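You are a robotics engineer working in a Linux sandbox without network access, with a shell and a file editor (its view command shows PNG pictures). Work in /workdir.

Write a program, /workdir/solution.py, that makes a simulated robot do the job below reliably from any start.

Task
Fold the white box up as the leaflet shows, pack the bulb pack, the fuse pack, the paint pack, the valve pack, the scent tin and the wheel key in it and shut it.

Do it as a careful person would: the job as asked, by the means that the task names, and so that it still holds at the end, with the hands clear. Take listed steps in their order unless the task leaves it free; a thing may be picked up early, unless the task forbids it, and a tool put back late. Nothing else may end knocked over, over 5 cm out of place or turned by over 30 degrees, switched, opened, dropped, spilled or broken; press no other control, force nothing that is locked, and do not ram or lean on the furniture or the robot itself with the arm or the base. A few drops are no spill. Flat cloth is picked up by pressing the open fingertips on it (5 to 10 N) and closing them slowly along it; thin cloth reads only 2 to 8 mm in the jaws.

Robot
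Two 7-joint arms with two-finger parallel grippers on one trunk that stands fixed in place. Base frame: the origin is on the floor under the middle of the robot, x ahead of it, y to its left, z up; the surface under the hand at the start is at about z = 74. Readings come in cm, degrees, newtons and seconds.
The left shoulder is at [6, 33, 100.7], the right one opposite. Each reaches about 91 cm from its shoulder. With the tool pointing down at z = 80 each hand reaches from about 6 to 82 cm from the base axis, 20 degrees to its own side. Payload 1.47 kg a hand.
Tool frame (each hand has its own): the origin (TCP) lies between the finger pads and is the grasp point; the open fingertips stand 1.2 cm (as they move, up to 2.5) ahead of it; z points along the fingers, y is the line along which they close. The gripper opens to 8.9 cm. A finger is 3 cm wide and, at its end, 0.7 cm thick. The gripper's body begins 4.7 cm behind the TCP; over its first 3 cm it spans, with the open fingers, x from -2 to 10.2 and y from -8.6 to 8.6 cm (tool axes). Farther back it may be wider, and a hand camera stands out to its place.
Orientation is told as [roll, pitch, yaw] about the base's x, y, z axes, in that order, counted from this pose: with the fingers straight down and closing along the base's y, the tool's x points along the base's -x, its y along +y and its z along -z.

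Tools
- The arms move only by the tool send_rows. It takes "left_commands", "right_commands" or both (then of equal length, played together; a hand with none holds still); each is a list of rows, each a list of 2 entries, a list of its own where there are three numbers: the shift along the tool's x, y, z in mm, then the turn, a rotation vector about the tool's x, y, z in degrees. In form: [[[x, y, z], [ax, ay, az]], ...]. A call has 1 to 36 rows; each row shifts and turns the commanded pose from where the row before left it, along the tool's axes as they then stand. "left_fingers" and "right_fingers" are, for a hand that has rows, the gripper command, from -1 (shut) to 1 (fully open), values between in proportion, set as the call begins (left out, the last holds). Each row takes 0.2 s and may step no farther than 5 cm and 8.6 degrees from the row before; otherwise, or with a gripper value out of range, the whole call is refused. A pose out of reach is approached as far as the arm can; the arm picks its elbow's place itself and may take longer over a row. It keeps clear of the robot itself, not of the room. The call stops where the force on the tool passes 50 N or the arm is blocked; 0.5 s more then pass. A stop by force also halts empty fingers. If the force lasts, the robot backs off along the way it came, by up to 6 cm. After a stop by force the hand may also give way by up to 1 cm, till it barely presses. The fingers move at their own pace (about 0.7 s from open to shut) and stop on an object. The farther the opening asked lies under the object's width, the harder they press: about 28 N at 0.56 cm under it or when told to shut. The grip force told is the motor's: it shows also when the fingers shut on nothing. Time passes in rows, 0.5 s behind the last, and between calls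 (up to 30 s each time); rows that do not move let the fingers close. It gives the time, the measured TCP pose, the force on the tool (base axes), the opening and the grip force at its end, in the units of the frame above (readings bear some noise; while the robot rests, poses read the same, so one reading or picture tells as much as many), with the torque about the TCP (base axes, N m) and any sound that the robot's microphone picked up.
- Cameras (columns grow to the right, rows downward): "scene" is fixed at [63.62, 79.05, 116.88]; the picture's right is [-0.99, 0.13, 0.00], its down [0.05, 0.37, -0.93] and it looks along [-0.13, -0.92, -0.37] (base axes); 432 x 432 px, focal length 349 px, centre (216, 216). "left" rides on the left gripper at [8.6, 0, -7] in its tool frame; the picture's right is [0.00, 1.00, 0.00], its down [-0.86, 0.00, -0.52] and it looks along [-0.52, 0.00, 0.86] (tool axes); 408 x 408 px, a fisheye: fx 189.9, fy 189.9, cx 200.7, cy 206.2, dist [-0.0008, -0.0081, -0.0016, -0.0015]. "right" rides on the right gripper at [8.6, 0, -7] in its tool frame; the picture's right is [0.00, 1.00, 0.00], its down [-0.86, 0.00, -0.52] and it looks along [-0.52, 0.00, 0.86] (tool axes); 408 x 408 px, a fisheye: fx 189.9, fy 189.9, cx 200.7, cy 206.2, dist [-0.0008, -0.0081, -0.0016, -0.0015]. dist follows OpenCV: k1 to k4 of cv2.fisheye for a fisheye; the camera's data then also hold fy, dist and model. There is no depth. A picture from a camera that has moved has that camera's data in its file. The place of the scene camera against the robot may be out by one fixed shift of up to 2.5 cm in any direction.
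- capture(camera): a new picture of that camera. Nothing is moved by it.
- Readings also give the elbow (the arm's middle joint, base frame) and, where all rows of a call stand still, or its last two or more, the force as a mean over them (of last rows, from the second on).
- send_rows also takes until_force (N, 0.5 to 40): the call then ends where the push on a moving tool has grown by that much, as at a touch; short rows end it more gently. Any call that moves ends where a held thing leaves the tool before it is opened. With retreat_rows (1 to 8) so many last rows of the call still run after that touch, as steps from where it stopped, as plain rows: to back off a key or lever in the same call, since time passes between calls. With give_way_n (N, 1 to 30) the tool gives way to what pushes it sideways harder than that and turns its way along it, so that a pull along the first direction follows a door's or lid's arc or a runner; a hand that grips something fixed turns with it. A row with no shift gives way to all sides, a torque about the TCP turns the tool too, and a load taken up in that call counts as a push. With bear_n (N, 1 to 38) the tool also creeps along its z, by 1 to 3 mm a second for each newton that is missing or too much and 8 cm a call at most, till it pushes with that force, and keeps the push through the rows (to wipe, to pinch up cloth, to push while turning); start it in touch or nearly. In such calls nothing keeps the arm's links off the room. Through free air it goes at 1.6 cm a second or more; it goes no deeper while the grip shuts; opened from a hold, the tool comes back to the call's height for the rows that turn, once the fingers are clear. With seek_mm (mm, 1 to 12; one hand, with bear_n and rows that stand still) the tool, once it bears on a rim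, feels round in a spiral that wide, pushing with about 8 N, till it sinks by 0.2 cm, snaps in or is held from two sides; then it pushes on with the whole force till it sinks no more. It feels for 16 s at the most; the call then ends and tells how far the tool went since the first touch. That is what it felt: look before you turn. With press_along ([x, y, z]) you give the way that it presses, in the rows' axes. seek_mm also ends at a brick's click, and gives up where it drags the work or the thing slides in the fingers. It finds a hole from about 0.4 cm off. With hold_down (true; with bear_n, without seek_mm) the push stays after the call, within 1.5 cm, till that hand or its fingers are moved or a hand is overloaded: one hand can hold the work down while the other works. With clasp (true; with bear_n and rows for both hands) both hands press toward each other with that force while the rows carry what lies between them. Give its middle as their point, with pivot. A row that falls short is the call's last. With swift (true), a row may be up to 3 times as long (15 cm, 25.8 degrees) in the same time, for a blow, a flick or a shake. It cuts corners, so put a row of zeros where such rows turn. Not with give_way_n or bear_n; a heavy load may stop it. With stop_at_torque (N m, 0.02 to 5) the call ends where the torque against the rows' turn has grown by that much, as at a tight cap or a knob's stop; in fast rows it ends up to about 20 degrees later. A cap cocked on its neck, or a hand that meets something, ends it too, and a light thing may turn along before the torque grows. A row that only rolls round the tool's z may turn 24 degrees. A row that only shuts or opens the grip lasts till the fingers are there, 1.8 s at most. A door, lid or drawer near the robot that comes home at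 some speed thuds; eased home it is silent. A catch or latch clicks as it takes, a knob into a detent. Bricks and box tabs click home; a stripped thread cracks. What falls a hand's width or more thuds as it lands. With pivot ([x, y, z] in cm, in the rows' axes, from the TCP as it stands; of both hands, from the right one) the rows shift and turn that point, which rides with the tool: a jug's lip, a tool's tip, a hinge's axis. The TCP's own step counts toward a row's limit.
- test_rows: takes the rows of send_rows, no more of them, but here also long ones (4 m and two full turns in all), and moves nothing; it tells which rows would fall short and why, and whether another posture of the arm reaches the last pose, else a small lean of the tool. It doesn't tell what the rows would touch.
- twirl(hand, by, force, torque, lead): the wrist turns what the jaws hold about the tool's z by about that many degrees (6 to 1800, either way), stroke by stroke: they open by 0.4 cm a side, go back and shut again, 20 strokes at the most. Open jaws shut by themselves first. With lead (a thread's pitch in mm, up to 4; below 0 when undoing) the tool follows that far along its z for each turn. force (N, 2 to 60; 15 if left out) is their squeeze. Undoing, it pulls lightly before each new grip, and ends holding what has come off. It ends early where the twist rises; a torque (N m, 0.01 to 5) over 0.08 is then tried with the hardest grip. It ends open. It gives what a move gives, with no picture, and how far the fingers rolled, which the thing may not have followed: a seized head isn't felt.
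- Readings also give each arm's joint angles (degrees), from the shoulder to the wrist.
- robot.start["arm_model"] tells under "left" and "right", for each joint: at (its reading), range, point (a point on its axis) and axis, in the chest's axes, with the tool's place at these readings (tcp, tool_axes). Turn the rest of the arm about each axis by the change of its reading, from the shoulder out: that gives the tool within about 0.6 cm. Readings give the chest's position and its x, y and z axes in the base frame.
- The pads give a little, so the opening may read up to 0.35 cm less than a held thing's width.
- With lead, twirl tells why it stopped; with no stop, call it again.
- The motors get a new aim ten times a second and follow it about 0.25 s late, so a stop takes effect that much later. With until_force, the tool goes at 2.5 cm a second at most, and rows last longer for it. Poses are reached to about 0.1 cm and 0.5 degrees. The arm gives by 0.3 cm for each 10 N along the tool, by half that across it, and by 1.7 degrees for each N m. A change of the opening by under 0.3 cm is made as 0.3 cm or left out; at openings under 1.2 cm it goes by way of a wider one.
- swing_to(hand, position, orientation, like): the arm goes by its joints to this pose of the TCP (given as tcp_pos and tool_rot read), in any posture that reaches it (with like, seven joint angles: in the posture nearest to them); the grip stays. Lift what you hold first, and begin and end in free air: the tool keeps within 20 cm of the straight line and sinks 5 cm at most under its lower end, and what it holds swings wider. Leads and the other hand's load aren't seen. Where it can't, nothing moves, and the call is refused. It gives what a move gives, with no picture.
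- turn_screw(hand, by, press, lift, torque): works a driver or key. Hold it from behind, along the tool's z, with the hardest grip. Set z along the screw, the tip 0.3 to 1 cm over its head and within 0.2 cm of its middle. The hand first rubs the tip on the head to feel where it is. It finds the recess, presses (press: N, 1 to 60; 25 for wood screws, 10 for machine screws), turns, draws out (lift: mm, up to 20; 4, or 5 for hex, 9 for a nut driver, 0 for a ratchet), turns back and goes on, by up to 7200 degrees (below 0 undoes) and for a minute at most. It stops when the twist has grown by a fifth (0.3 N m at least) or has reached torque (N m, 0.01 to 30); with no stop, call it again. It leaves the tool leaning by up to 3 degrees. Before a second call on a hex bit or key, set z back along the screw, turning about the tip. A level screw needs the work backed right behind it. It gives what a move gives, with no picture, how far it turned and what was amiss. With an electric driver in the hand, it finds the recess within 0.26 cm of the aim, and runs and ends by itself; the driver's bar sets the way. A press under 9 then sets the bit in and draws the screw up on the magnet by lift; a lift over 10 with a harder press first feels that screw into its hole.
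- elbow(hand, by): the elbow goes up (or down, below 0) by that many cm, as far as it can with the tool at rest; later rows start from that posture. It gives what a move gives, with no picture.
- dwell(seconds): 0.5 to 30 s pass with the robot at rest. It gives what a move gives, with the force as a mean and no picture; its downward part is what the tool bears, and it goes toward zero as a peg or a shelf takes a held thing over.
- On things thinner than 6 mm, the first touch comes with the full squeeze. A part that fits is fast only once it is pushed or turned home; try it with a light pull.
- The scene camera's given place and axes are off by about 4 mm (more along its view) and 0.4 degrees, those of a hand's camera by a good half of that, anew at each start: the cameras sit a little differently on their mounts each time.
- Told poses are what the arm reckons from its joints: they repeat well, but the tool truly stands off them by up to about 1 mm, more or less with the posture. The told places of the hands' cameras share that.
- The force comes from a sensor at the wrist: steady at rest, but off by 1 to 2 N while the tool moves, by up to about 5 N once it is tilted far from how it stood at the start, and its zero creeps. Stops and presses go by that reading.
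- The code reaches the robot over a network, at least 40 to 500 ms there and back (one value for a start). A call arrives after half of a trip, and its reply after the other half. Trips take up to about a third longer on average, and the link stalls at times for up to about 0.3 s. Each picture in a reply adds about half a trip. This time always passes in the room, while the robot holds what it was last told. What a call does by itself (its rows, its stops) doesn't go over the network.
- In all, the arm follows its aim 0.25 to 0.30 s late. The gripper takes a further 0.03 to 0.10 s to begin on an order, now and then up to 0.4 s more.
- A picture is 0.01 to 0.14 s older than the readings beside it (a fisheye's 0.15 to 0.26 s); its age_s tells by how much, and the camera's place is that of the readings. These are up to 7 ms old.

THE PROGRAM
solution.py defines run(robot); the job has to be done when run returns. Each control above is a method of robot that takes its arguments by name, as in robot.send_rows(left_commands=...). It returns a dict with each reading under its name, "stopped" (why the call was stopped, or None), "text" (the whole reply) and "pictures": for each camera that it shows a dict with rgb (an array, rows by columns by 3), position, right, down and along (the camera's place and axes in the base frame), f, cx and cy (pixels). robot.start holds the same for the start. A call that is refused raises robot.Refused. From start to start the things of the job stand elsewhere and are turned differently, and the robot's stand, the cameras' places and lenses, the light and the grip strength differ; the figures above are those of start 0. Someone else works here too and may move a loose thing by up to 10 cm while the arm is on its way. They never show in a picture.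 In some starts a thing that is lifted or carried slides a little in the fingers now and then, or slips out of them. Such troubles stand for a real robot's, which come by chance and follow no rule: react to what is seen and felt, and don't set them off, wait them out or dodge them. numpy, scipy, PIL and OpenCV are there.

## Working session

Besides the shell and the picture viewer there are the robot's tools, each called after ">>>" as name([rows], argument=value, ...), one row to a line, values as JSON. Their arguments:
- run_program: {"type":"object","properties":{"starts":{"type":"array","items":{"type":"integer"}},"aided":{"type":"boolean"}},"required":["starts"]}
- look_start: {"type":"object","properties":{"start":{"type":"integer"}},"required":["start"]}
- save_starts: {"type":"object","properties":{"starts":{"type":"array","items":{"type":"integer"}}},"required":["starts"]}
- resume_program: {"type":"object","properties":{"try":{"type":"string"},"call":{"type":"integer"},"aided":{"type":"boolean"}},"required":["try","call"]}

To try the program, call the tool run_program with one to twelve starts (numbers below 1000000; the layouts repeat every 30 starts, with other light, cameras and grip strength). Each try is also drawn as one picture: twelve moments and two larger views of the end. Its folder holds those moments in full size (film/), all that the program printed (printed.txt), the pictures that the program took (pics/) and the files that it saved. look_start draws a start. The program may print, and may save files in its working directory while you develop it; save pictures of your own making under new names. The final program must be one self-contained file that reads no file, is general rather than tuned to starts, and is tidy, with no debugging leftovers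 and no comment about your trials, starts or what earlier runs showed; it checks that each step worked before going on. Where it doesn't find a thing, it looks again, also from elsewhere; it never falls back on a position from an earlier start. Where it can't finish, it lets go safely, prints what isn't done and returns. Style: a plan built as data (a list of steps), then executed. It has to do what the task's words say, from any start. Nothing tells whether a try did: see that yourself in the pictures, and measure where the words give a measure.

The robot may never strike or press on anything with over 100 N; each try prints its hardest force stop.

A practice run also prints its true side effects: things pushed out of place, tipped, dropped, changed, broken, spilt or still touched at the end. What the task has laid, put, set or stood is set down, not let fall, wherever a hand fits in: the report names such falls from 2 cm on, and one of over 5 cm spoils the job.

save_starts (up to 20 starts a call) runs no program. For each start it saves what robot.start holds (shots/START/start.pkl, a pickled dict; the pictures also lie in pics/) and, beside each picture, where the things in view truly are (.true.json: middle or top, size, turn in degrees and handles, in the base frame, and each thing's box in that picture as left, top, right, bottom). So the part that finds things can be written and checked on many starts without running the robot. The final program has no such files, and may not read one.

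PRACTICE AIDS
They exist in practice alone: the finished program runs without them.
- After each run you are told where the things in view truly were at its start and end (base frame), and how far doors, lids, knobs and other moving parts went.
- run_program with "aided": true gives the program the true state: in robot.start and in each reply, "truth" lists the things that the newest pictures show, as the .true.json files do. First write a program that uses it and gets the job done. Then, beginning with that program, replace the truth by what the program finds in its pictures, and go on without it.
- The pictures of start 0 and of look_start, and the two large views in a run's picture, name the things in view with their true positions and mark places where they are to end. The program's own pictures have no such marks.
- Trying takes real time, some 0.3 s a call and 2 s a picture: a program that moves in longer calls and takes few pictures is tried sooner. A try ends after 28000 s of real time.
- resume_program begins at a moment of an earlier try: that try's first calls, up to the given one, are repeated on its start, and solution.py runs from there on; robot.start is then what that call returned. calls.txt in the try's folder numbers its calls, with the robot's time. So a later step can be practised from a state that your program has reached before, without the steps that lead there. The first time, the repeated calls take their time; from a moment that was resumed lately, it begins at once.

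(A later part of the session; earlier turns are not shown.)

```bash
cd /workdir; for d in runs/046*; do echo == $d; cut -c1-230 $d/notes.txt; done
```

```text
== runs/046_start1
[0 c7 t12] find the box and the thing (16.5 -14.9 444.3) err[0.03 0.02] 0.3 tilt0 
  TROUBLE at 19: the wheel key is not where it was
[1 c27 t44] make room for the folding (16.5 -14.9 444.3) err[0.03 0.02] 0.3 tilt0 
  TROUBLE at 37: the wheel key is not in the grip
[1 c39 t73] make room for the folding (16.5 -14.9 444.3) err[0.03 0.02] 0.3 tilt0 
  TROUBLE at 49: the wheel key is not in the grip
[1 c51 t92] make room for the folding (16.5 -14.9 444.3) err[0.03 0.02] 0.3 tilt0 
  TROUBLE at 58: the wheel key is not in the grip
[1 c60 t108] make room for the folding (16.5 -14.9 444.3) err[0.03 0.02] 0.3 tilt0 
FAILED at 1 make room for the folding
== runs/046_start14
[0 c7 t12] find the box and the thing (19.0 5.0 268.3) err[-0.04 -0.34] 0.3 tilt0 
[1 c31 t54] make room for the folding (19.0 5.0 268.3) err[-0.04 -0.34] 0.3 tilt0 
[2 c42 t79] lay the blank along the ta ag0.95 (9.7 8.5 262.8) err[-0.09 -0.17] -0.2 tilt0 
[2 c54 t102] lay the blank along the ta ag0.89 (8.3 8.7 264.4) err[-0.11 -0.16] 0.4 tilt0 
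[2 c66 t124] lay the blank along the ta ag0.91 (8.1 8.7 264.6) err[-0.06 -0.16] -0.4 tilt0 
[2 c79 t147] lay the blank along the ta ag0.92 (8.1 8.7 264.6) err[-0.11 -0.18] -0.4 tilt0 
FAILED at 2 lay the blank along the table's edge
== runs/046_start28
[0 c7 t12] find the box and the thing (16.4 -12.1 95.5) err[-0.07  0.33] 0.5 tilt0 
  !! 15 stopped in row 4 (left hand): the held thing left the tool; the commanded pose is now the measured one
  TROUBLE at 15: a thing slipped out of the fingers
  !! 16 stopped in row 8 (left hand): the force on the tool passed its limit at 50 N (the readings are from after the stop); the commanded pose is now the measured one
[1 c22 t37] make room for the folding (16.4 -12.1 95.5) err[-0.07  0.33] 0.5 tilt0 
  !! 30 stopped in row 5 (left hand): the held thing left the tool; the commanded pose is now the measured one
  TROUBLE at 30: a thing slipped out of the fingers
[1 c38 t63] make room for the folding (16.4 -12.1 95.5) err[-0.07  0.33] 0.5 tilt0 
[1 c50 t87] make room for the folding (16.4 -12.1 95.5) err[-0.07  0.33] 0.5 tilt0 
[2 c63 t112] lay the blank along the ta ag0.87 (9.4 -9.1 97.2) err[-0.1   0.32] 0.2 tilt0 
[2 c74 t134] lay the blank along the ta ag0.87 (9.0 -8.8 97.3) err[-0.18  0.34] 0.3 tilt0 
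[2 c85 t156] lay the blank along the ta ag0.85 (8.7 -8.8 96.8) err[-0.13  0.3 ] 0.8 tilt0 
[2 c96 t178] lay the blank along the ta ag0.86 (8.6 -8.7 96.7) err[-0.13  0.28] 0.7 tilt0 
FAILED at 2 lay the blank along the table's edge
```

```bash
cd /workdir && wc -l src/*.py && cat src/a_geometry.py src/b_box.py
```

```text
   74 src/a_geometry.py
  117 src/b_box.py
  199 src/c_vision.py
  101 src/d_things.py
  151 src/e_rig.py
  124 src/f_look.py
  369 src/g_fold.py
  198 src/h_pack.py
  112 src/i_plan.py
 1445 total
"""Fold the white mailer box, pack the six things in it and shut it.

The flat blank is laid along the table's edge so that a finger gets under its panels. One hand holds
it down while the other folds each panel past square, because the creases spring back. The hand
cameras measure the box and its folds after every step. Lengths are in cm, angles in degrees.
"""
from collections import namedtuple
from contextlib import suppress
from functools import partial
from itertools import product

import cv2
import numpy as np
from scipy.ndimage import map_coordinates
from scipy.optimize import least_squares, minimize
from scipy.spatial.transform import Rotation

X, Y, Z = np.eye(3)
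TABLE = 74.0
SIGN = {'left': 1, 'right': -1}


class Trouble(Exception):
    """A step went wrong; it may be tried again after a new look."""


# ---------------------------------------------------------------- geometry

def vec(*values):
    return np.array(values, float)


def norm(v):
    return float(np.linalg.norm(v))


def unit(v):
    return v / (np.linalg.norm(v, axis=-1, keepdims=True) + 1e-12)


def cos(angle):
    return np.cos(np.radians(angle))


def sin(angle):
    return np.sin(np.radians(angle))


def wrap(angle, period=360):
    return (angle + period / 2) % period - period / 2


def heading(angle):
    return vec(cos(angle), sin(angle), 0)


def bearing(v):
    return float(np.degrees(np.arctan2(v[1], v[0])))


def spin(rotvec):
    return Rotation.from_rotvec(np.radians(rotvec)).as_matrix()


def turn(a, b):
    """Rotation vector from orientation a to orientation b, in the axes of a."""
    return np.degrees(Rotation.from_matrix(a.T @ b).as_rotvec())


def tool(camera=0, toward=0, lean=0):
    """Fingers down with the camera on the given bearing, the wrist then leant toward another bearing."""
    x = heading(camera)
    return spin(heading(toward + 90) * lean) @ np.c_[x, np.cross(-Z, x), -Z]


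# ---------------------------------------------------------------- the box
# Box axes: origin on the table under the middle of the base, a away from the robot, v toward the lid.

CARD, HALF = 0.3, 0.15                         # the card's thickness, and half of it
SIDE, FRONT, BACK = 10.16, -8.16, 8.16         # where the creases lie on the flat blank
TOP, INNER, LID, WING, FLAP, EAR = -12.97, -13.62, 12.97, 9.7, 28.27, 7.83
WALL, TUCK = 4.8, 3.9                          # width of a wall, and of a wing or the flap
Panel = namedtuple('Panel', 'parent hinge out outline')
ENDS = {'far': 1, 'near': -1}


def blank_panels():
    def across(parent, v, out, half):
        return Panel(parent, vec(0, v, HALF), out, half + [(-a, w) for a, w in half[::-1]])

    panels = {
        'base': across(None, 0, Y, [(SIDE, FRONT), (SIDE, BACK)]),
        'front wall': across('base', FRONT, -Y, [(SIDE, TOP), (SIDE, FRONT)]),
        'wall top': across('front wall', TOP, -Y, [(9.95, INNER), (9.95, TOP)]),
        'inner wall': across('wall top', INNER, -Y, [(3.7, -18.2), (4.0, -18.5), (7.2, -18.5), (7.5, -18.2),
                                                     (9.55, -18.2), (9.85, INNER)]),
        'back wall': across('base', BACK, Y, [(10.0, BACK), (10.0, LID)]),
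        'lid': across('back wall', LID, Y, [(WING, LID), (WING, FLAP)]),
        'flap': across('lid', FLAP, Y, [(9.1, FLAP), (8.0, 32.2)]),
    }
    for end, s in ENDS.items():
        for name, parent, hinge, out, outline in (
            ('side', 'base', (SIDE, 0), X, [(SIDE, -EAR), (14.95, -EAR), (14.95, EAR), (SIDE, EAR)]),
            ('front ear', end + ' side', (0, -EAR), -Y,
             [(10.45, -13.7), (13.85, -13.7), (14.8, -11.8), (14.8, -EAR), (10.45, -EAR)]),
            ('back ear', end + ' side', (0, EAR), Y,
             [(10.45, EAR), (14.8, EAR), (14.8, 11.3), (13.8, 13.25), (10.45, 13.25)]),
            ('wing', 'lid', (WING, 0), X,
             [(WING, 13.5), (11.1, 14.2), (12.1, 15.2), (13.6, 18), (13.6, 26), (WING, 27.5)]),
        ):
            flip = vec(s, 1, 1)
            panels[f'{end} {name}'] = Panel(parent, vec(*hinge, HALF) * flip, out * flip,
                                            [(s * a, v) for a, v in outline[::s]])
    return panels


PANELS = blank_panels()
NAMES = list(PANELS)
LIMITS = {'front wall': 100, 'back wall': 100, 'lid': 100}          # how far a panel can be found folded


def family(name):
    """A panel and all that hang on it."""
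    return [name] + [m for child, p in PANELS.items() if p.parent == name for m in family(child)]


def outline_points():
    """Rows of: panel, crease that the point lies on (or -1), point, way along the edge, way out."""
    rows = []
    for i, name in enumerate(NAMES):
        corners = np.array([(a, v, HALF) for a, v in PANELS[name].outline])
        for p, q in zip(corners, np.roll(corners, -1, 0)):
            along, n = unit(q - p), int(norm(q - p) / 0.6)
            for point in (p + (q - p) * (k + 0.5) / n for k in range(n)):
                crease = -1
                for j, (other, panel) in enumerate(PANELS.items()):
                    joined = other == name or panel.parent == name
                    inside = cv2.pointPolygonTest(np.float32(panel.outline), tuple(point[:2]), True) > -0.02
                    if j and joined and inside and abs((point - panel.hinge) @ panel.out) < 0.02:
                        crease = j
                rows.append([i, crease, *point, *along, *np.cross(along, Z)])
    table = np.array(rows)
    return table[:, 0].astype(int), table[:, 1].astype(int), table[:, 2:5], table[:, 5:8], table[:, 8:]


OWNER, CREASE, POINT, ALONG, OUTWARD = outline_points()


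class Box:
    """Where the box lies, which way its lid points and how far each panel is folded."""

    def __init__(self, x, y, lid, folds=None):
        self.centre, self.lid = vec(x, y, TABLE), lid
        self.folds = dict(folds or dict.fromkeys(NAMES, 0.0))
        self.side = 1 if sin(lid) > 0 else -1
        self.axes = np.c_[self.side * heading(lid - 90), heading(lid), Z]
        self.rear, self.fore = ('left', 'right')[::self.side]      # the hands on the lid's and the front's side

    def moved(self, dx=0.0, dy=0.0, dturn=0.0, folds=None):
        return Box(self.centre[0] + dx, self.centre[1] + dy, self.lid + dturn, {**self.folds, **(folds or {})})

    def world(self, point):
        return self.centre + np.asarray(point, float) @ self.axes.T

    def local(self, point):
        return (point - self.centre) @ self.axes

    def at(self, point, rot, spot):
        """The hand's pose that puts a spot of the tool on a point; point and rot are in box axes."""
        return self.world(vec(*point) - rot @ vec(*spot)), self.axes @ rot @ np.diag([1.0, self.side, 1.0])

    def spot_of(self, pose, spot):
        return self.local(pose[0] + pose[1] @ (vec(*spot) * vec(1, self.side, 1)))

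    def frames(self):
        """For each panel, the rotation and the shift that take the flat blank's points to the base frame."""
        bends = spin([np.cross(p.out, Z) * self.folds[name] for name, p in PANELS.items()])
        placed = {None: (self.axes, self.centre)}
        for (name, panel), bend in zip(PANELS.items(), bends):
            rot, shift = placed[panel.parent]
            placed[name] = rot @ bend, shift + rot @ (panel.hinge - bend @ panel.hinge)
        return np.array([placed[n][0] for n in NAMES]), np.array([placed[n][1] for n in NAMES])

    def top(self):
        """The height of the highest panel above the table."""
        return max(corners[:, 2].max() for corners in self.corners()) - TABLE

    def corners(self):
        return [np.array([(a, v, HALF) for a, v in p.outline]) @ rot.T + shift
                for p, rot, shift in zip(PANELS.values(), *self.frames())]
```

```bash
cd /workdir && cat src/e_rig.py src/f_look.py
```

```text
# ---------------------------------------------------------------- moving the arms

DOWN = np.diag([-1.0, 1.0, -1.0])
REACH = 2.48                                   # of the shut fingertips, ahead of the TCP
TIP = (0, 0, REACH)                            # spots on the shut fingertips, in tool axes
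CAMERA_EDGE, BACK_EDGE = (1.48, 0, REACH), (-1.48, 0, REACH)
REAR_FACE, FORE_FACE = (0, -0.52, REACH), (0, 0.52, REACH)


def shoulder(hand):
    return vec(6, 33 * SIGN[hand], 100.7)


def tip_ahead(gap):
    """How far the fingertips stand ahead of the TCP at this opening."""
    return np.sqrt(30.25 - (gap / 2 - 0.895) ** 2) - 2.95


def lowest_spot(rot):
    return (*(vec(1.48, 0.52) * np.clip(-20 * rot[2, :2], -1, 1)), REACH)


def raised(pose, by):
    return pose[0] + Z * by, pose[1]


def wrist_angles(hand, pose):
    """A pose's lean as a rotation vector, and its camera's bearing counted from the wrist's stop."""
    point, rot = pose
    axis = np.cross(rot[:, 2], Z)
    lean = unit(axis) * np.degrees(np.arctan2(norm(axis), -rot[2, 2]))
    arm = bearing(point - 20 * rot[:, 2] - shoulder(hand))
    return lean, arm + wrap(bearing(spin(-lean) @ rot[:, 0]) - arm)


def leg(hand, start, end, step, angle):
    """Poses, one for each row, that lead straight from start to end."""
    (lean0, camera0), (lean1, camera1) = wrist_angles(hand, start), wrist_angles(hand, end)
    if norm(turn(start[1], end[1])) < 20:
        camera1 = camera0 + wrap(camera1 - camera0)
    rows = max(norm(end[0] - start[0]) / step, (norm(lean1 - lean0) + abs(camera1 - camera0)) / angle, 0.5)
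    return [(start[0] + (end[0] - start[0]) * t,
             spin(lean0 + (lean1 - lean0) * t) @ tool(camera0 + (camera1 - camera0) * t))
            for t in np.linspace(0, 1, int(np.ceil(rows - 1e-6)) + 1)[1:]]


class Rig:
    """The two arms. A pose is the TCP's position and the tool's axes, in the base frame."""

    def __init__(self, robot):
        self.robot, self.reading = robot, robot.start
        self.aim = {hand: self.pose(hand) for hand in SIGN}
        self.trail = {hand: [] for hand in SIGN}               # the way each hand came since it was last high up
        self.mounts = {hand: np.zeros(6) for hand in SIGN}

    def pose(self, hand):
        rot = Rotation.from_euler('xyz', self.reading[hand + '_tool_rot'], degrees=True).as_matrix()
        return vec(*self.reading[hand + '_tcp_pos']), rot @ DOWN

    def force(self, hand):
        return vec(*self.reading[hand + '_contact_force'])

    def gap(self, hand):
        return self.reading[hand + '_finger_gap']

    def heard(self, sound):
        return any(line.startswith('heard') and sound in line for line in self.reading['text'].splitlines())

    def shot(self, hand):
        picture = self.robot.capture(camera=hand)['pictures'][hand]
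        return Shot(hand, picture, self.gap(hand), self.mounts[hand])

    def wait(self, seconds):
        self.reading = self.robot.dwell(seconds=seconds)

    def play(self, paths, gap, touch):
        """One call. Returns whether the paths were followed to their ends."""
        order = {} if touch is None else {'until_force': touch}
        for hand, path in paths.items():
            order[hand + '_commands'] = [[(10 * (q - p) @ rot).tolist(), turn(rot, then).tolist()]
                                         for (p, rot), (q, then) in zip([self.aim[hand]] + path, path)]
            if gap is not None:
                order[hand + '_fingers'] = float(np.clip(gap / 4.44 - 1, -1, 1))
        try:
            self.reading = self.robot.send_rows(**order)
        except self.robot.Refused as refusal:
            raise Trouble(f'a move was refused: {refusal}')
        text, stopped = self.reading['text'], self.reading['stopped']
        short = 'out of reach' in text or 'would meet' in text
        for hand, path in paths.items():
            self.aim[hand] = self.pose(hand) if stopped or short else path[-1]
            last = np.argmin([norm(p - self.aim[hand][0]) for p, _ in path]) if stopped or short else len(path)
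            for pose in path[:last]:
                self.trail[hand] = [pose] if pose[0][2] > TABLE + 22 else self.trail[hand] + [pose]
        if short:
            raise Trouble('a pose is out of reach')
        if stopped and 'left the tool' not in text and 'as much as was asked' not in text:
            raise Trouble(f'the arm was stopped: {stopped}')
        return not stopped

    def move(self, ways, gap=None, step=4.0, angle=8.0, still=0, touch=None):
        """Take each hand through its poses. Returns False if a touch or a thing leaving the grip ended it."""
        paths = {}
        for hand, way in ways.items():
            paths[hand] = [self.aim[hand]]
            for pose in way or [self.aim[hand]]:
                paths[hand] += leg(hand, paths[hand][-1], pose, step, angle)
        count = max(map(len, paths.values())) + still
        paths = {hand: path + path[-1:] * (count - len(path)) for hand, path in paths.items()}
        return all(self.play({hand: path[i:i + 36] for hand, path in paths.items()}, gap, touch)
                   for i in range(1, count, 36))

    def go(self, hand, *way, **options):
        return self.move({hand: way}, **options)

    def over(self, hand, goal, height):
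        """The way to a pose that keeps the TCP at least this high above the table until it is over the goal."""
        return [raised(pose, max(0, TABLE + height - pose[0][2])) for pose in (self.aim[hand], goal)] + [goal]

    def bear(self, hand, newtons, zero):
        """Shift the aim of a touching hand till it presses straight down with this force."""
        for _ in range(4):
            excess = self.force(hand) - zero - Z * newtons
            if norm(excess) < 0.15 * newtons + 1:
                return
            point, rot = self.aim[hand]
            out = unit((point - shoulder(hand)) * (1, 1, 0))
            shift = excess * (0.035, 0.035, 0.05) + 0.02 * (out * excess[2] + Z * (out @ excess))
            self.go(hand, (point + shift, rot), step=0.5)

    def lift_off(self, *hands, by=8):
        """Take the push off straight upward, so that nothing is dragged along."""
        self.move({hand: [raised(self.pose(hand), 0.1), raised(self.pose(hand), by)] for hand in hands})

    def back_out(self, hand):
        """Leave the way the hand came, as far as the first place that is clear above."""
        if self.force(hand)[2] > 8:
            return self.lift_off(hand)
        way = self.trail[hand][::-1]
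        clear = [i for i, (point, _) in enumerate(way) if point[2] > TABLE + 10]
        self.go(hand, *way[:clear[0] + 1 if clear else None])

    def unwind(self):
        """Turn both wrists away from their stops, and shut the fingers."""
        ways = {}
        for hand, (point, rot) in self.aim.items():
            sense = -SIGN[hand] * np.sign(self.reading[hand + '_joint angles'][-1])
            ways[hand] = [(point, spin(Z * sense * angle) @ rot) for angle in range(8, 65, 8)]
        self.move(ways, gap=0)


# ---------------------------------------------------------------- looking

CAMERA = (8.6, 0, -7)
VIEWS = ((48, 33, 10), (66, 33, 25), (48, 18, 10), (52, 50, 15), (66, 18, 25))     # camera x, |y|, lean


class Job:
    """What is known of the scene so far."""

    def __init__(self, robot):
        self.rig = Rig(robot)
        self.edge = self.box = None
        self.bare = np.zeros(MAP.shape[:2], bool)              # where the table has been seen bare
        self.things = {}                                       # those that lie on the table
        self.packed = {}                                       # those that lie in the box
        self.marks = set()                                     # what was felt or heard to be done
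        self.held = None                                       # the hand that carries a thing

    def clear_height(self):
        """A height of the TCP at which the fingers pass over everything."""
        return max(self.box.top() if self.box else 0, 8) + 6

    def on_table(self, point):
        outline = cv2.convexHull(np.int32(np.argwhere(self.bare)[:, ::-1]))
        return point[0] > self.edge and cv2.pointPolygonTest(outline, tuple(cells(point)), False) >= 0

    def note_bare(self, shots):
        for shot in shots:
            bare = np.uint8(shot.from_above()[0] & (MAP[..., 0] > self.edge))
            count, labels = cv2.connectedComponents(cv2.morphologyEx(bare, cv2.MORPH_OPEN, np.ones((3, 3), np.uint8)))
            self.bare |= (labels > 0) & (np.bincount(labels.ravel())[labels] > 1500)

    def note_things(self, shots, names):
        """Look for these things on the table; the key last, since dark faces of the others resemble it."""
        found = {}
        for name in names:
            others = [t for n, t in {**self.things, **found}.items() if n != name and name == 'wheel key']
            thing = find_thing(shots, name, lambda point: self.on_table(point) and all(
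                distance_to(solid(other), point) > 1.2 for other in others))
            if thing:
                found[name] = thing
        self.things.update(found)
        return found


def camera_pose(point, rot):
    return vec(*point) - rot @ vec(*CAMERA), rot


def locate_box(job, shots, turns):
    """Search the whole table for the box as it is folded now."""
    prior = job.box or Box(0, 0, 90)
    fits = [fit_box(shots, search_box(shot, prior, turns, job.edge), reaches=(8, 4, 2)) for shot in shots]
    return max(fits, key=lambda box: agreement(shots, box))


def survey(job, attempt=0):
    """Look the table over from more and more places till the box and the loose things are found."""
    rig, shots = job.rig, []
    wanted = [name for name in KINDS if name not in job.packed]
    job.things = {}
    for number, (x, y, lean) in enumerate(VIEWS):
        rot = tool(0, 180, lean)
        poses = {hand: camera_pose((x, sign * (y + 4 * attempt), TABLE + 38), rot) for hand, sign in SIGN.items()}
        rig.move({hand: rig.over(hand, pose, job.clear_height()) for hand, pose in poses.items()}, gap=0, still=2)
        new = [rig.shot(hand) for hand in SIGN]
        shots += new
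        job.edge = job.edge or table_edge(new)
        if job.edge is None:
            continue
        job.note_bare(new)
        if job.box is None:
            box = locate_box(job, new, np.arange(0, 360, 5))
            job.box = box if agreement(new, box) > 0.55 else None
        if number and len(job.note_things(shots, wanted)) == len(wanted) and job.box:
            return


def surveyed(job):
    return job.box is not None and len(job.things) + len(job.packed) == len(KINDS)


def box_views(job, camera=0, spread=0):
    """Pictures from over the front and over the lid, with both hands clear of the box."""
    rig, box = job.rig, job.box
    poses = {box.fore: box.at((0, -13 - spread, 33), tool(camera), CAMERA),
             box.rear: box.at((0, 27 + spread, 33), tool(-camera), CAMERA)}
    rig.move({hand: rig.over(hand, pose, job.clear_height()) for hand, pose in poses.items()}, gap=0, still=2)
    return [rig.shot(hand) for hand in poses]


def measure_box(shots, box, chains):
    box = fit_box(shots, box, reaches=(10, 5, 3))
    for names in chains:
        box = read_folds(shots, box, names)
    bent = [name for name in NAMES if box.folds[name] > 8 and name != 'inner wall']
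    return fit_box(shots, box, bent, reaches=(4, 2, 2))


def look(job, chains=()):
    """Measure where the box is now, and read the named folds anew."""
    for camera, spread in ((0, 0), (25, 4), (-25, 0)):
        shots = box_views(job, camera, spread)
        box = measure_box(shots, job.box, chains)
        if agreement(shots, box) < 0.55:
            other = measure_box(shots, locate_box(job, shots, np.arange(-40, 41, 4)), chains)
            box = max(box, other, key=lambda b: agreement(shots, b))
        if agreement(shots, box) > 0.4:
            moved, job.box = norm(box.centre - job.box.centre), box
            if moved < 5:
                return shots
    raise Trouble('the box is not to be made out')


def calibrate(job, attempt):
    """Find how the cameras sit on their mounts, from views of the flat blank with the wrists turned."""
    shots = box_views(job, 110, 8) + box_views(job)
    job.box = fit_box(shots, job.box, mounts=job.rig.mounts, reaches=(6, 3, 2, 2))
    if agreement(shots, job.box) > 0.6:
        job.marks.add('calibrated')
    else:
        job.rig.mounts = {hand: np.zeros(6) for hand in SIGN}
```

```bash
cd /workdir && cat src/g_fold.py
```

```text
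# ---------------------------------------------------------------- folding
# Points and tool orientations are in box axes. "Near" panels hang over the table's edge.

INSET = 6.0                                    # of the base's middle from the table's edge while folding
SLIP = 0.1                                     # share of a slide that the fingertips lose on the card


def work_place(job):
    box = job.box
    return Box(job.edge + INSET, -9 * box.side, 90 * box.side, box.folds)


def approach(job, hand, pose, **options):
    job.rig.go(hand, *job.rig.over(hand, pose, job.clear_height()), **options)


def hold(job, hand, a, v, rot, newtons, z=CARD):
    """Pin the card down with the shut fingertips."""
    rig, box, spot = job.rig, job.box, lowest_spot(rot)
    approach(job, hand, box.at((a, v, max(6.5, z + 2)), rot, spot), gap=0, still=1)
    zero = rig.force(hand)
    rig.go(hand, box.at((a, v, z - 0.7), rot, spot), touch=4)
    if not -0.6 < box.spot_of(rig.pose(hand), spot)[2] - z < 1.2:
        raise Trouble('the fingers did not land on the card')
    rig.bear(hand, newtons, zero)


def align(job, attempt):
    """Slide the blank under two fingertips till one side hangs over the table's edge."""
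    rig, box, goal = job.rig, job.box, work_place(job)
    spots = {box.fore: (0, -3), box.rear: (0, 21)}
    for hand, spot in spots.items():
        hold(job, hand, *spot, tool(), 10)
    shift, swivel = (goal.centre - box.centre) * (1 + SLIP), wrap(goal.lid - box.lid) * (1 + SLIP)
    shares = np.linspace(0, 1, 3 + int(norm(shift) + abs(swivel) / 2.5))[1:]
    ways = {}
    for hand in spots:
        point, rot = rig.aim[hand]
        ways[hand] = [(box.centre + shift * t + spin(Z * swivel * t) @ (point - box.centre), spin(Z * swivel * t) @ rot)
                      for t in shares]
    job.box = box.moved(*(goal.centre - box.centre)[:2], wrap(goal.lid - box.lid))
    rig.move(ways, still=2)
    rig.lift_off(*spots)


def aligned(job):
    ends = job.box.world([(0, -15, 0), (0, 31, 0)])
    return np.abs(ends[:, 0] - job.edge - INSET).max() < 0.7 and abs(job.box.centre[1] - work_place(job).centre[1]) < 2.5


def start_far_panel(job, attempt, clamp, lifter, v, hinge, width, reach, top):
    """Clamp a far panel and tip the rest of the blank up from its near edge, which opens the crease."""
    rig, box = job.rig, job.box
    clamp, lifter = getattr(box, clamp), getattr(box, lifter)
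    rot, top = tool(0, 180, 30), top + 6 * attempt

    def at(a, z):
        return box.at((a, v[1], z), rot, CAMERA_EDGE)

    def carrying(angle):
        return at(hinge - (hinge + reach) * cos(angle) + 1.25, HALF + (hinge + reach) * sin(angle) - 2.17)

    approach(job, lifter, box.at((-reach - 3, v[1], 14), tool(), TIP), gap=0)
    hold(job, clamp, hinge + width - 1.7, v[0], tool(), 18)
    rig.go(lifter, at(-reach - 2, 3), at(-reach - 1, -2.6), carrying(-1))
    rig.go(lifter, *map(carrying, np.linspace(2, top, 12)), step=2, still=20)
    rig.go(lifter, *map(carrying, np.linspace(top - 4, -1, 11)), at(-reach - 2, -2.6), at(-reach - 3, 10), step=3)
    rig.go(clamp, raised(rig.pose(clamp), 0.1), raised(rig.pose(clamp), 1.6), step=0.3)


def swing(hinge, out, width, angle, inset, slope):
    """Where the fingertip is when a finger of this slope carries a panel's edge an inset from its tip."""
    def way(t):
        return out * cos(t) + Z * sin(t)

    return vec(*hinge, HALF) + width * way(angle) + HALF * way(angle - 90) - inset * way(max(angle, slope))


def overfold(job, hand, rot, spot, path, start, top, limit, seconds):
    """Carry a panel along a path of angles far past square, hold it there and let it spring back."""
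    rig, box = job.rig, job.box
    zero, angle = rig.force(hand), 125
    rig.go(hand, *(box.at(path(t), rot, spot) for t in np.linspace(start, angle, 21)))
    while angle < top + 15 and norm(rig.force(hand) - zero) < limit:
        tip = box.spot_of(rig.pose(hand), spot)
        reached = min(range(90, 180), key=lambda t: norm(path(t) - tip))
        if reached >= top - 2:
            break
        angle += min(8, top - reached + 1)
        rig.go(hand, box.at(path(angle), rot, spot))
    rig.wait(seconds)
    rig.go(hand, *(box.at(path(t), rot, spot) for t in np.linspace(angle - 10, 55, 8)),
           box.at(path(35) + Z * 9, rot, spot))


def fold_far_panel(job, attempt, name, holder, pin, v, width, top, limit, seconds):
    """Push a started far panel up by its edge and over."""
    rig, box = job.rig, job.box
    holder, hand = (box.rear, box.fore) if holder == 'rear' else (box.fore, box.rear)
    hinge, rot = PANELS[name].hinge[0], tool(0, -90 if hand == box.fore else 90, 10)

    def path(angle):
        return swing((hinge, v), X, width, angle, 1.25, 90) - X * 0.45 * np.clip((70 - angle) / 40, 0, 1)

    approach(job, hand, box.at((hinge + width + 1.2, v, 12), rot, BACK_EDGE), gap=0)
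    hold(job, holder, *pin)
    rig.go(hand, *(box.at((hinge + width + a, v, 0.4), rot, BACK_EDGE) for a in (1.2, -0.55)))
    overfold(job, hand, rot, BACK_EDGE, path, 20, top + 4 * attempt, limit, min(30, seconds + 8 * attempt))
    rig.lift_off(holder)


def fold_near_panel(job, attempt, name, pin, v, width, top, limit, seconds):
    """Lift an overhanging panel from below and push it over."""
    rig, box = job.rig, job.box
    hinge, rot = PANELS[name].hinge[0], tool(0, 180, 30)

    def path(angle):
        return swing((hinge, v), -X, width, angle, np.interp(angle, (20, 50), (1.9, 1.25)), 60)

    approach(job, box.rear, box.at((hinge - width - 2.2, v, 10), rot, CAMERA_EDGE), gap=0)
    hold(job, box.fore, *pin)
    rig.go(box.rear, *(box.at((hinge - width - a, v, z), rot, CAMERA_EDGE) for a, z in ((2.2, 3), (0, -2))))
    overfold(job, box.rear, rot, CAMERA_EDGE, path, -5, top + 4 * attempt, limit, min(30, seconds + 8 * attempt))
    rig.lift_off(box.fore)


def fold_ears(job, attempt, which, least, top, seconds):
    """Sweep the ears at the front or the back into the box."""
    rig, box = job.rig, job.box
    way = 1 if which == 'back' else -1
    hand, holder = (box.rear, box.fore)[::way]
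    rot = tool(0, 90 * way, 12)
    hold(job, holder, 0, -2 * way, tool(0, -90 * way, 20), 25)
    for end, sign in ENDS.items():
        if box.folds[f'{end} {which} ear'] >= least:
            continue

        def behind(angle, rise=0):
            along, back = vec(-sign * sin(angle), way * cos(angle), 0), vec(sign * cos(angle), way * sin(angle), 0)
            point = vec(sign * 10.45, way * EAR, 2 + rise) + 3.6 * along + back * (np.abs(back) @ (1.48, 0.7, 0) + HALF)
            return box.at(point - X * sign * np.interp(angle, (0, 40, 90, 130), (0, 0.6, 0.6, 0)), rot, TIP)

        approach(job, hand, behind(-40, 7), gap=0)
        rig.go(hand, behind(-40), *map(behind, np.linspace(-30, top, 18)))
        rig.wait(seconds * 3 ** min(attempt, 1))
        rig.go(hand, *map(behind, np.linspace(top - 15, 0.4 * top, 6)), behind(0.4 * top, 8))
    rig.lift_off(holder)


def lift_by_corner(job, hinge, width, top, middle, seconds):
    """Lift a front panel by its overhanging corner, slide along it toward the middle and push it over."""
    rig, box, rot = job.rig, job.box, tool(0, -90, 35)

    def carrying(angle, a):
        return box.at(swing((a, hinge), -Y, width, angle, np.interp(angle, (20, 55), (1.6, 1.2)), 55), rot, REAR_FACE)

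    rig.go(box.fore, box.at((-9.4, -21.2, 8), rot, REAR_FACE), box.at((-9.4, -19.8, -1.8), rot, REAR_FACE))
    rig.go(box.fore, *(carrying(t, np.interp(t, (36, 75), (-9.4, middle))) for t in np.linspace(-6, top, 24)), step=1.5)
    rig.wait(seconds)
    rig.go(box.fore, *(carrying(t, middle) for t in np.linspace(top - 10, 0.4 * top, 6)),
           box.at((middle, hinge - width - 3, 8), rot, REAR_FACE))


def crease_wall_top(job, attempt):
    box = job.box
    approach(job, box.fore, box.at((-9.4, -22, 12), tool(0, -90, 35), TIP), gap=0)
    hold(job, box.rear, 1, -10.8, tool(0, 90, 45), 30)
    lift_by_corner(job, -13.1, 5.05, 112 + 10 * attempt, -6, 8)
    job.rig.lift_off(box.rear)


def raise_front_wall(job, attempt):
    box = job.box
    approach(job, box.fore, box.at((-9.4, -22, 12), tool(0, -90, 35), TIP), gap=0)
    hold(job, box.rear, -1, 2, tool(-20, 90, 35), 30)
    lift_by_corner(job, FRONT, 4.95, 88, -1, 5 + 8 * attempt)
    job.rig.lift_off(box.rear)


# The open jaws roll the front wall over: the inner fingertip's v and z, and the outer one's z.
ROLL = ((-4.9, 7.4, 3.8), (-4.35, 6.15, 3.7), (-4.3, 5.1, 3.5), (-4.4, 4.15, 3.2), (-4.7, 3.35, 3.0),
        (-5.05, 2.5, 2.5), (-5.3, 1.55, 1.55), (-5.8, 1.1, 1.1))


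def roll_front_wall(job, attempt):
    """Roll the inner wall down over the ears between the jaws, then pinch the double wall flat."""
    rig, box, hand = job.rig, job.box, job.box.fore

    def jaws(inner, outer):
        span = vec(*inner) - vec(*outer)
        gap = norm(span)
        return box.at((3, *outer), tool(0, -90, bearing(span)), (0, gap / 2, tip_ahead(gap))), gap

    pose, gap = jaws((-12.6, 7.4), (-16, 3.8))
    approach(job, hand, pose, gap=gap)
    hold(job, box.rear, -1, 2, tool(-20, 90, 35), 30)
    zero = rig.force(hand)
    for v, z, outer in ROLL:
        pose, gap = jaws((v, z), (-8.45, outer))
        if not rig.go(hand, pose, gap=gap, step=1, angle=4, still=1):
            rig.go(hand, pose, step=1, angle=4, still=1)
        if (rig.force(hand) - zero)[2] > 22:
            raise Trouble('the front wall jams')
    rig.lift_off(box.rear, by=3)
    pinch = raised(rig.pose(hand), 0.1)
    rig.go(hand, pinch, gap=0, still=8)
    for _ in range(10):
        if rig.gap(hand) < 1.05:
            job.marks.add('pinched')
            break
        rig.go(hand, raised(pinch, 0.3), pinch, step=0.15, still=3)
    rig.go(hand, gap=5, still=4)
    rig.lift_off(hand, box.rear, by=7)


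def lock_front_wall(job, attempt):
    """Press the double wall down till its tabs click into the base."""
    rig, box, hand = job.rig, job.box, job.box.fore

    def on_top(z):
        return box.at((1, -7.9 + 0.15 * (5.3 - z), z), tool(), TIP)

    approach(job, hand, on_top(6.5), gap=0, still=2)
    zero = rig.force(hand)
    for z in np.arange(5.3, 2.8, -0.3):
        rig.go(hand, on_top(z), step=0.3, still=1)
        if rig.heard('click'):
            job.marks.add('clicked')
        if (rig.force(hand) - zero)[2] > 30:
            job.marks.add('pressed')
            break
    rig.lift_off(hand)


def fold_flap(job, attempt):
    """Crease the flap only part way: its spring against the front wall is what keeps the lid shut."""
    rig, box, hand, rot = job.rig, job.box, job.box.rear, tool(0, 90, 35)
    top, rim = 112 + 12 * attempt, FLAP + TUCK

    def at(a, v, z):
        return box.at((a, v, z), rot, FORE_FACE)

    def carrying(angle, a):
        return at(*swing((a, FLAP), Y, TUCK, angle, np.interp(angle, (20, 55), (1.6, 1.1)), 55))

    approach(job, hand, at(-8.4, rim + 3, 10), gap=0)
    hold(job, box.fore, 0.5, 21, tool(0, -80, 25), 28)
    rig.go(hand, at(-8.4, rim + 1.6, -1.8))
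    rig.go(hand, *(carrying(t, -8.4) for t in np.linspace(-6, 66, 12)), step=1.5, still=8)
    rig.go(hand, carrying(45, -8.4), carrying(20, -8.4), at(-8.4, rim + 1.5, 1), at(0.5, rim + 1.5, 1),
           at(0.5, rim + 1, 0.4))
    rig.go(hand, *(carrying(t, 0.5) for t in np.linspace(24, top, 20)), step=1.5)
    rig.wait(2)
    rig.go(hand, *(carrying(t, 0.5) for t in np.linspace(top - 12, 45, 6)), at(0, FLAP + 6, 8))
    rig.lift_off(box.fore)


def start_back_wall(job, attempt):
    """Lift the lid by its overhanging edge, so that a finger can get under it afterwards."""
    rig, box, hand, rot = job.rig, job.box, job.box.rear, tool(0, 180, 38)
    top, radius = 54 + 5 * attempt, 7.0

    def at(a, v, z):
        return box.at((a, v, z), rot, CAMERA_EDGE)

    def carrying(angle):
        edge = swing((-9.85, BACK), Y, radius, angle, 0, 0)
        return at(*(edge + Y * 0.6 * sin(angle) + 2.2 * rot[:, 2]))

    approach(job, hand, at(-15, 22, 12), gap=0)
    hold(job, box.fore, -1, 3, tool(0, -90, 25), 28)
    rig.go(hand, at(-13, BACK + radius, 4), at(-11.5, BACK + radius, -2.4), carrying(-4))
    rig.go(hand, *map(carrying, np.linspace(0, top, 18)), step=1)
    rig.wait(5)
    rig.go(hand, *map(carrying, np.linspace(top - 8, 15, 5)), at(-14, BACK + radius, 2), at(-17, 20, 18))
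    rig.lift_off(box.fore)


def under_lid(box, angle, rot, spot, inset):
    """The pose in which a finger carries the flat back wall and lid at this angle."""
    return box.at(swing((0, BACK), Y, FLAP - BACK, angle, inset, np.degrees(np.arcsin(-rot[2, 2]))), rot, spot)


def raise_back_wall(job, attempt):
    rig, box, hand, rot = job.rig, job.box, job.box.rear, tool(0, 90, 58)
    start = np.clip(box.folds['back wall'] - 8, 10, 30)

    def carrying(angle):
        return under_lid(box, angle, rot, FORE_FACE, 2.5)

    approach(job, hand, box.at((0, 34, 8), rot, FORE_FACE), gap=0)
    hold(job, box.fore, -1, 3, tool(0, -90, 25), 28)
    rig.go(hand, carrying(start))
    rig.go(hand, *map(carrying, np.linspace(start, 96, 24)), step=1.5)
    rig.wait(10)
    rig.go(hand, *map(carrying, np.linspace(88, 32, 7)), box.at((0, 32, 14), rot, FORE_FACE))
    rig.lift_off(box.fore)


def pull_onto_table(job, attempt):
    """Take the box by its front wall and slide it wholly onto the table."""
    rig, box, hand = job.rig, job.box, job.box.fore
    goal = work_place(job).moved(dx=5.5)
    approach(job, hand, box.at((0, -EAR, 9), tool(), TIP), gap=4)
    if not rig.go(hand, box.at((0, -EAR, 2.2), tool(), TIP), touch=5):
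        raise Trouble('the fingers did not pass the front wall')
    rig.go(hand, gap=0.5, still=5)
    job.box = goal
    rig.go(hand, goal.at((0, -EAR, 2.2), tool(), TIP), step=1, angle=3)
    rig.go(hand, gap=4, still=3)
    rig.lift_off(hand)


def on_the_table(job):
    goal = work_place(job).moved(dx=5.5)
    return norm(job.box.centre - goal.centre) < 1.5 and abs(wrap(job.box.lid - goal.lid)) < 5


def on_lid(rise, distance, above=HALF):
    """A point on the lid's outer face while the back wall stands and the lid is open by this angle."""
    return vec(0, BACK - distance * cos(rise) + above * sin(rise), 4.96 + distance * sin(rise) + above * cos(rise))


def shut_lid(job, attempt):
    """One finger brings the lid down while the other backs the back wall; the other hand tucks the flap in."""
    rig, box = job.rig, job.box
    rear, fore, gap = box.rear, box.fore, 6.8
    inner, outer = (0, gap / 2, tip_ahead(gap)), (0, gap / 2 + 0.52, tip_ahead(gap))

    def raising(angle):
        return under_lid(box, angle, tool(0, 90, 50), outer, np.interp(angle, (60, 90), (2.5, 5)))

    def tipping(rise):
        distance, lean = (np.interp(rise, (45, 90), span) for span in ((7.5, 10.3), (40, 50)))
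        return box.at(on_lid(rise, distance), tool(0, 90, lean), outer if rise > lean else inner)

    def closing(rise, back=8.36):
        point = on_lid(rise, 6)
        return box.at(point, tool(0, 90, np.degrees(np.arccos(min(1, (back - point[1]) / gap)))), inner)

    def tucking(angle):
        point = on_lid(20, FLAP - LID, 0) + vec(0, -TUCK * cos(angle - 20) - HALF, -TUCK * sin(angle - 20) - 1)
        return box.at(point, tool(-90), BACK_EDGE)

    start = box.folds['back wall'] - 9
    approach(job, rear, box.at((0, 32, 16), tool(0, 90, 50), outer), gap=gap)
    rig.go(rear, raising(start))
    hold(job, fore, 0, -7.85, tool(0, -90, 48), 15, z=5.1)
    rig.go(rear, *map(raising, np.linspace(start + 6, 90, 10)), step=2)
    rig.go(rear, *map(tipping, np.linspace(85, 40, 12)), step=1.2)
    rig.go(rear, *map(closing, np.linspace(35, 20, 5)), step=1, angle=4, still=2)
    point, rot = rig.pose(fore)
    out = -box.axes[:, 1]
    rig.go(fore, (point + Z * 0.1, rot), (point + Z * 0.5, rot), step=0.2)
    rig.go(fore, (point + Z * 0.8 + out * 3, rot), (point + Z * 3 + out * 8, rot),
           box.at((0, -14, 9), tool(-90), BACK_EDGE), tucking(box.folds['flap'] - 12))
    rig.go(fore, *map(tucking, np.linspace(box.folds['flap'], 102, 6)), step=0.4, still=2)
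    rig.go(rear, *map(closing, (17, 14, 12, 9)), step=0.3, angle=2, still=2)
    point, rot = rig.pose(fore)
    rig.go(fore, (point + out * 4, rot), (point + Z * 6 + out * 8, rot))
    zero = rig.force(rear)
    for rise in (4, 0, -3, -5, -7):
        rig.go(rear, closing(rise, 8.5), step=0.4, angle=2, still=1)
        if (rig.force(rear) - zero)[2] > 12:
            break
    rig.wait(5)
    rig.lift_off(rear)
```

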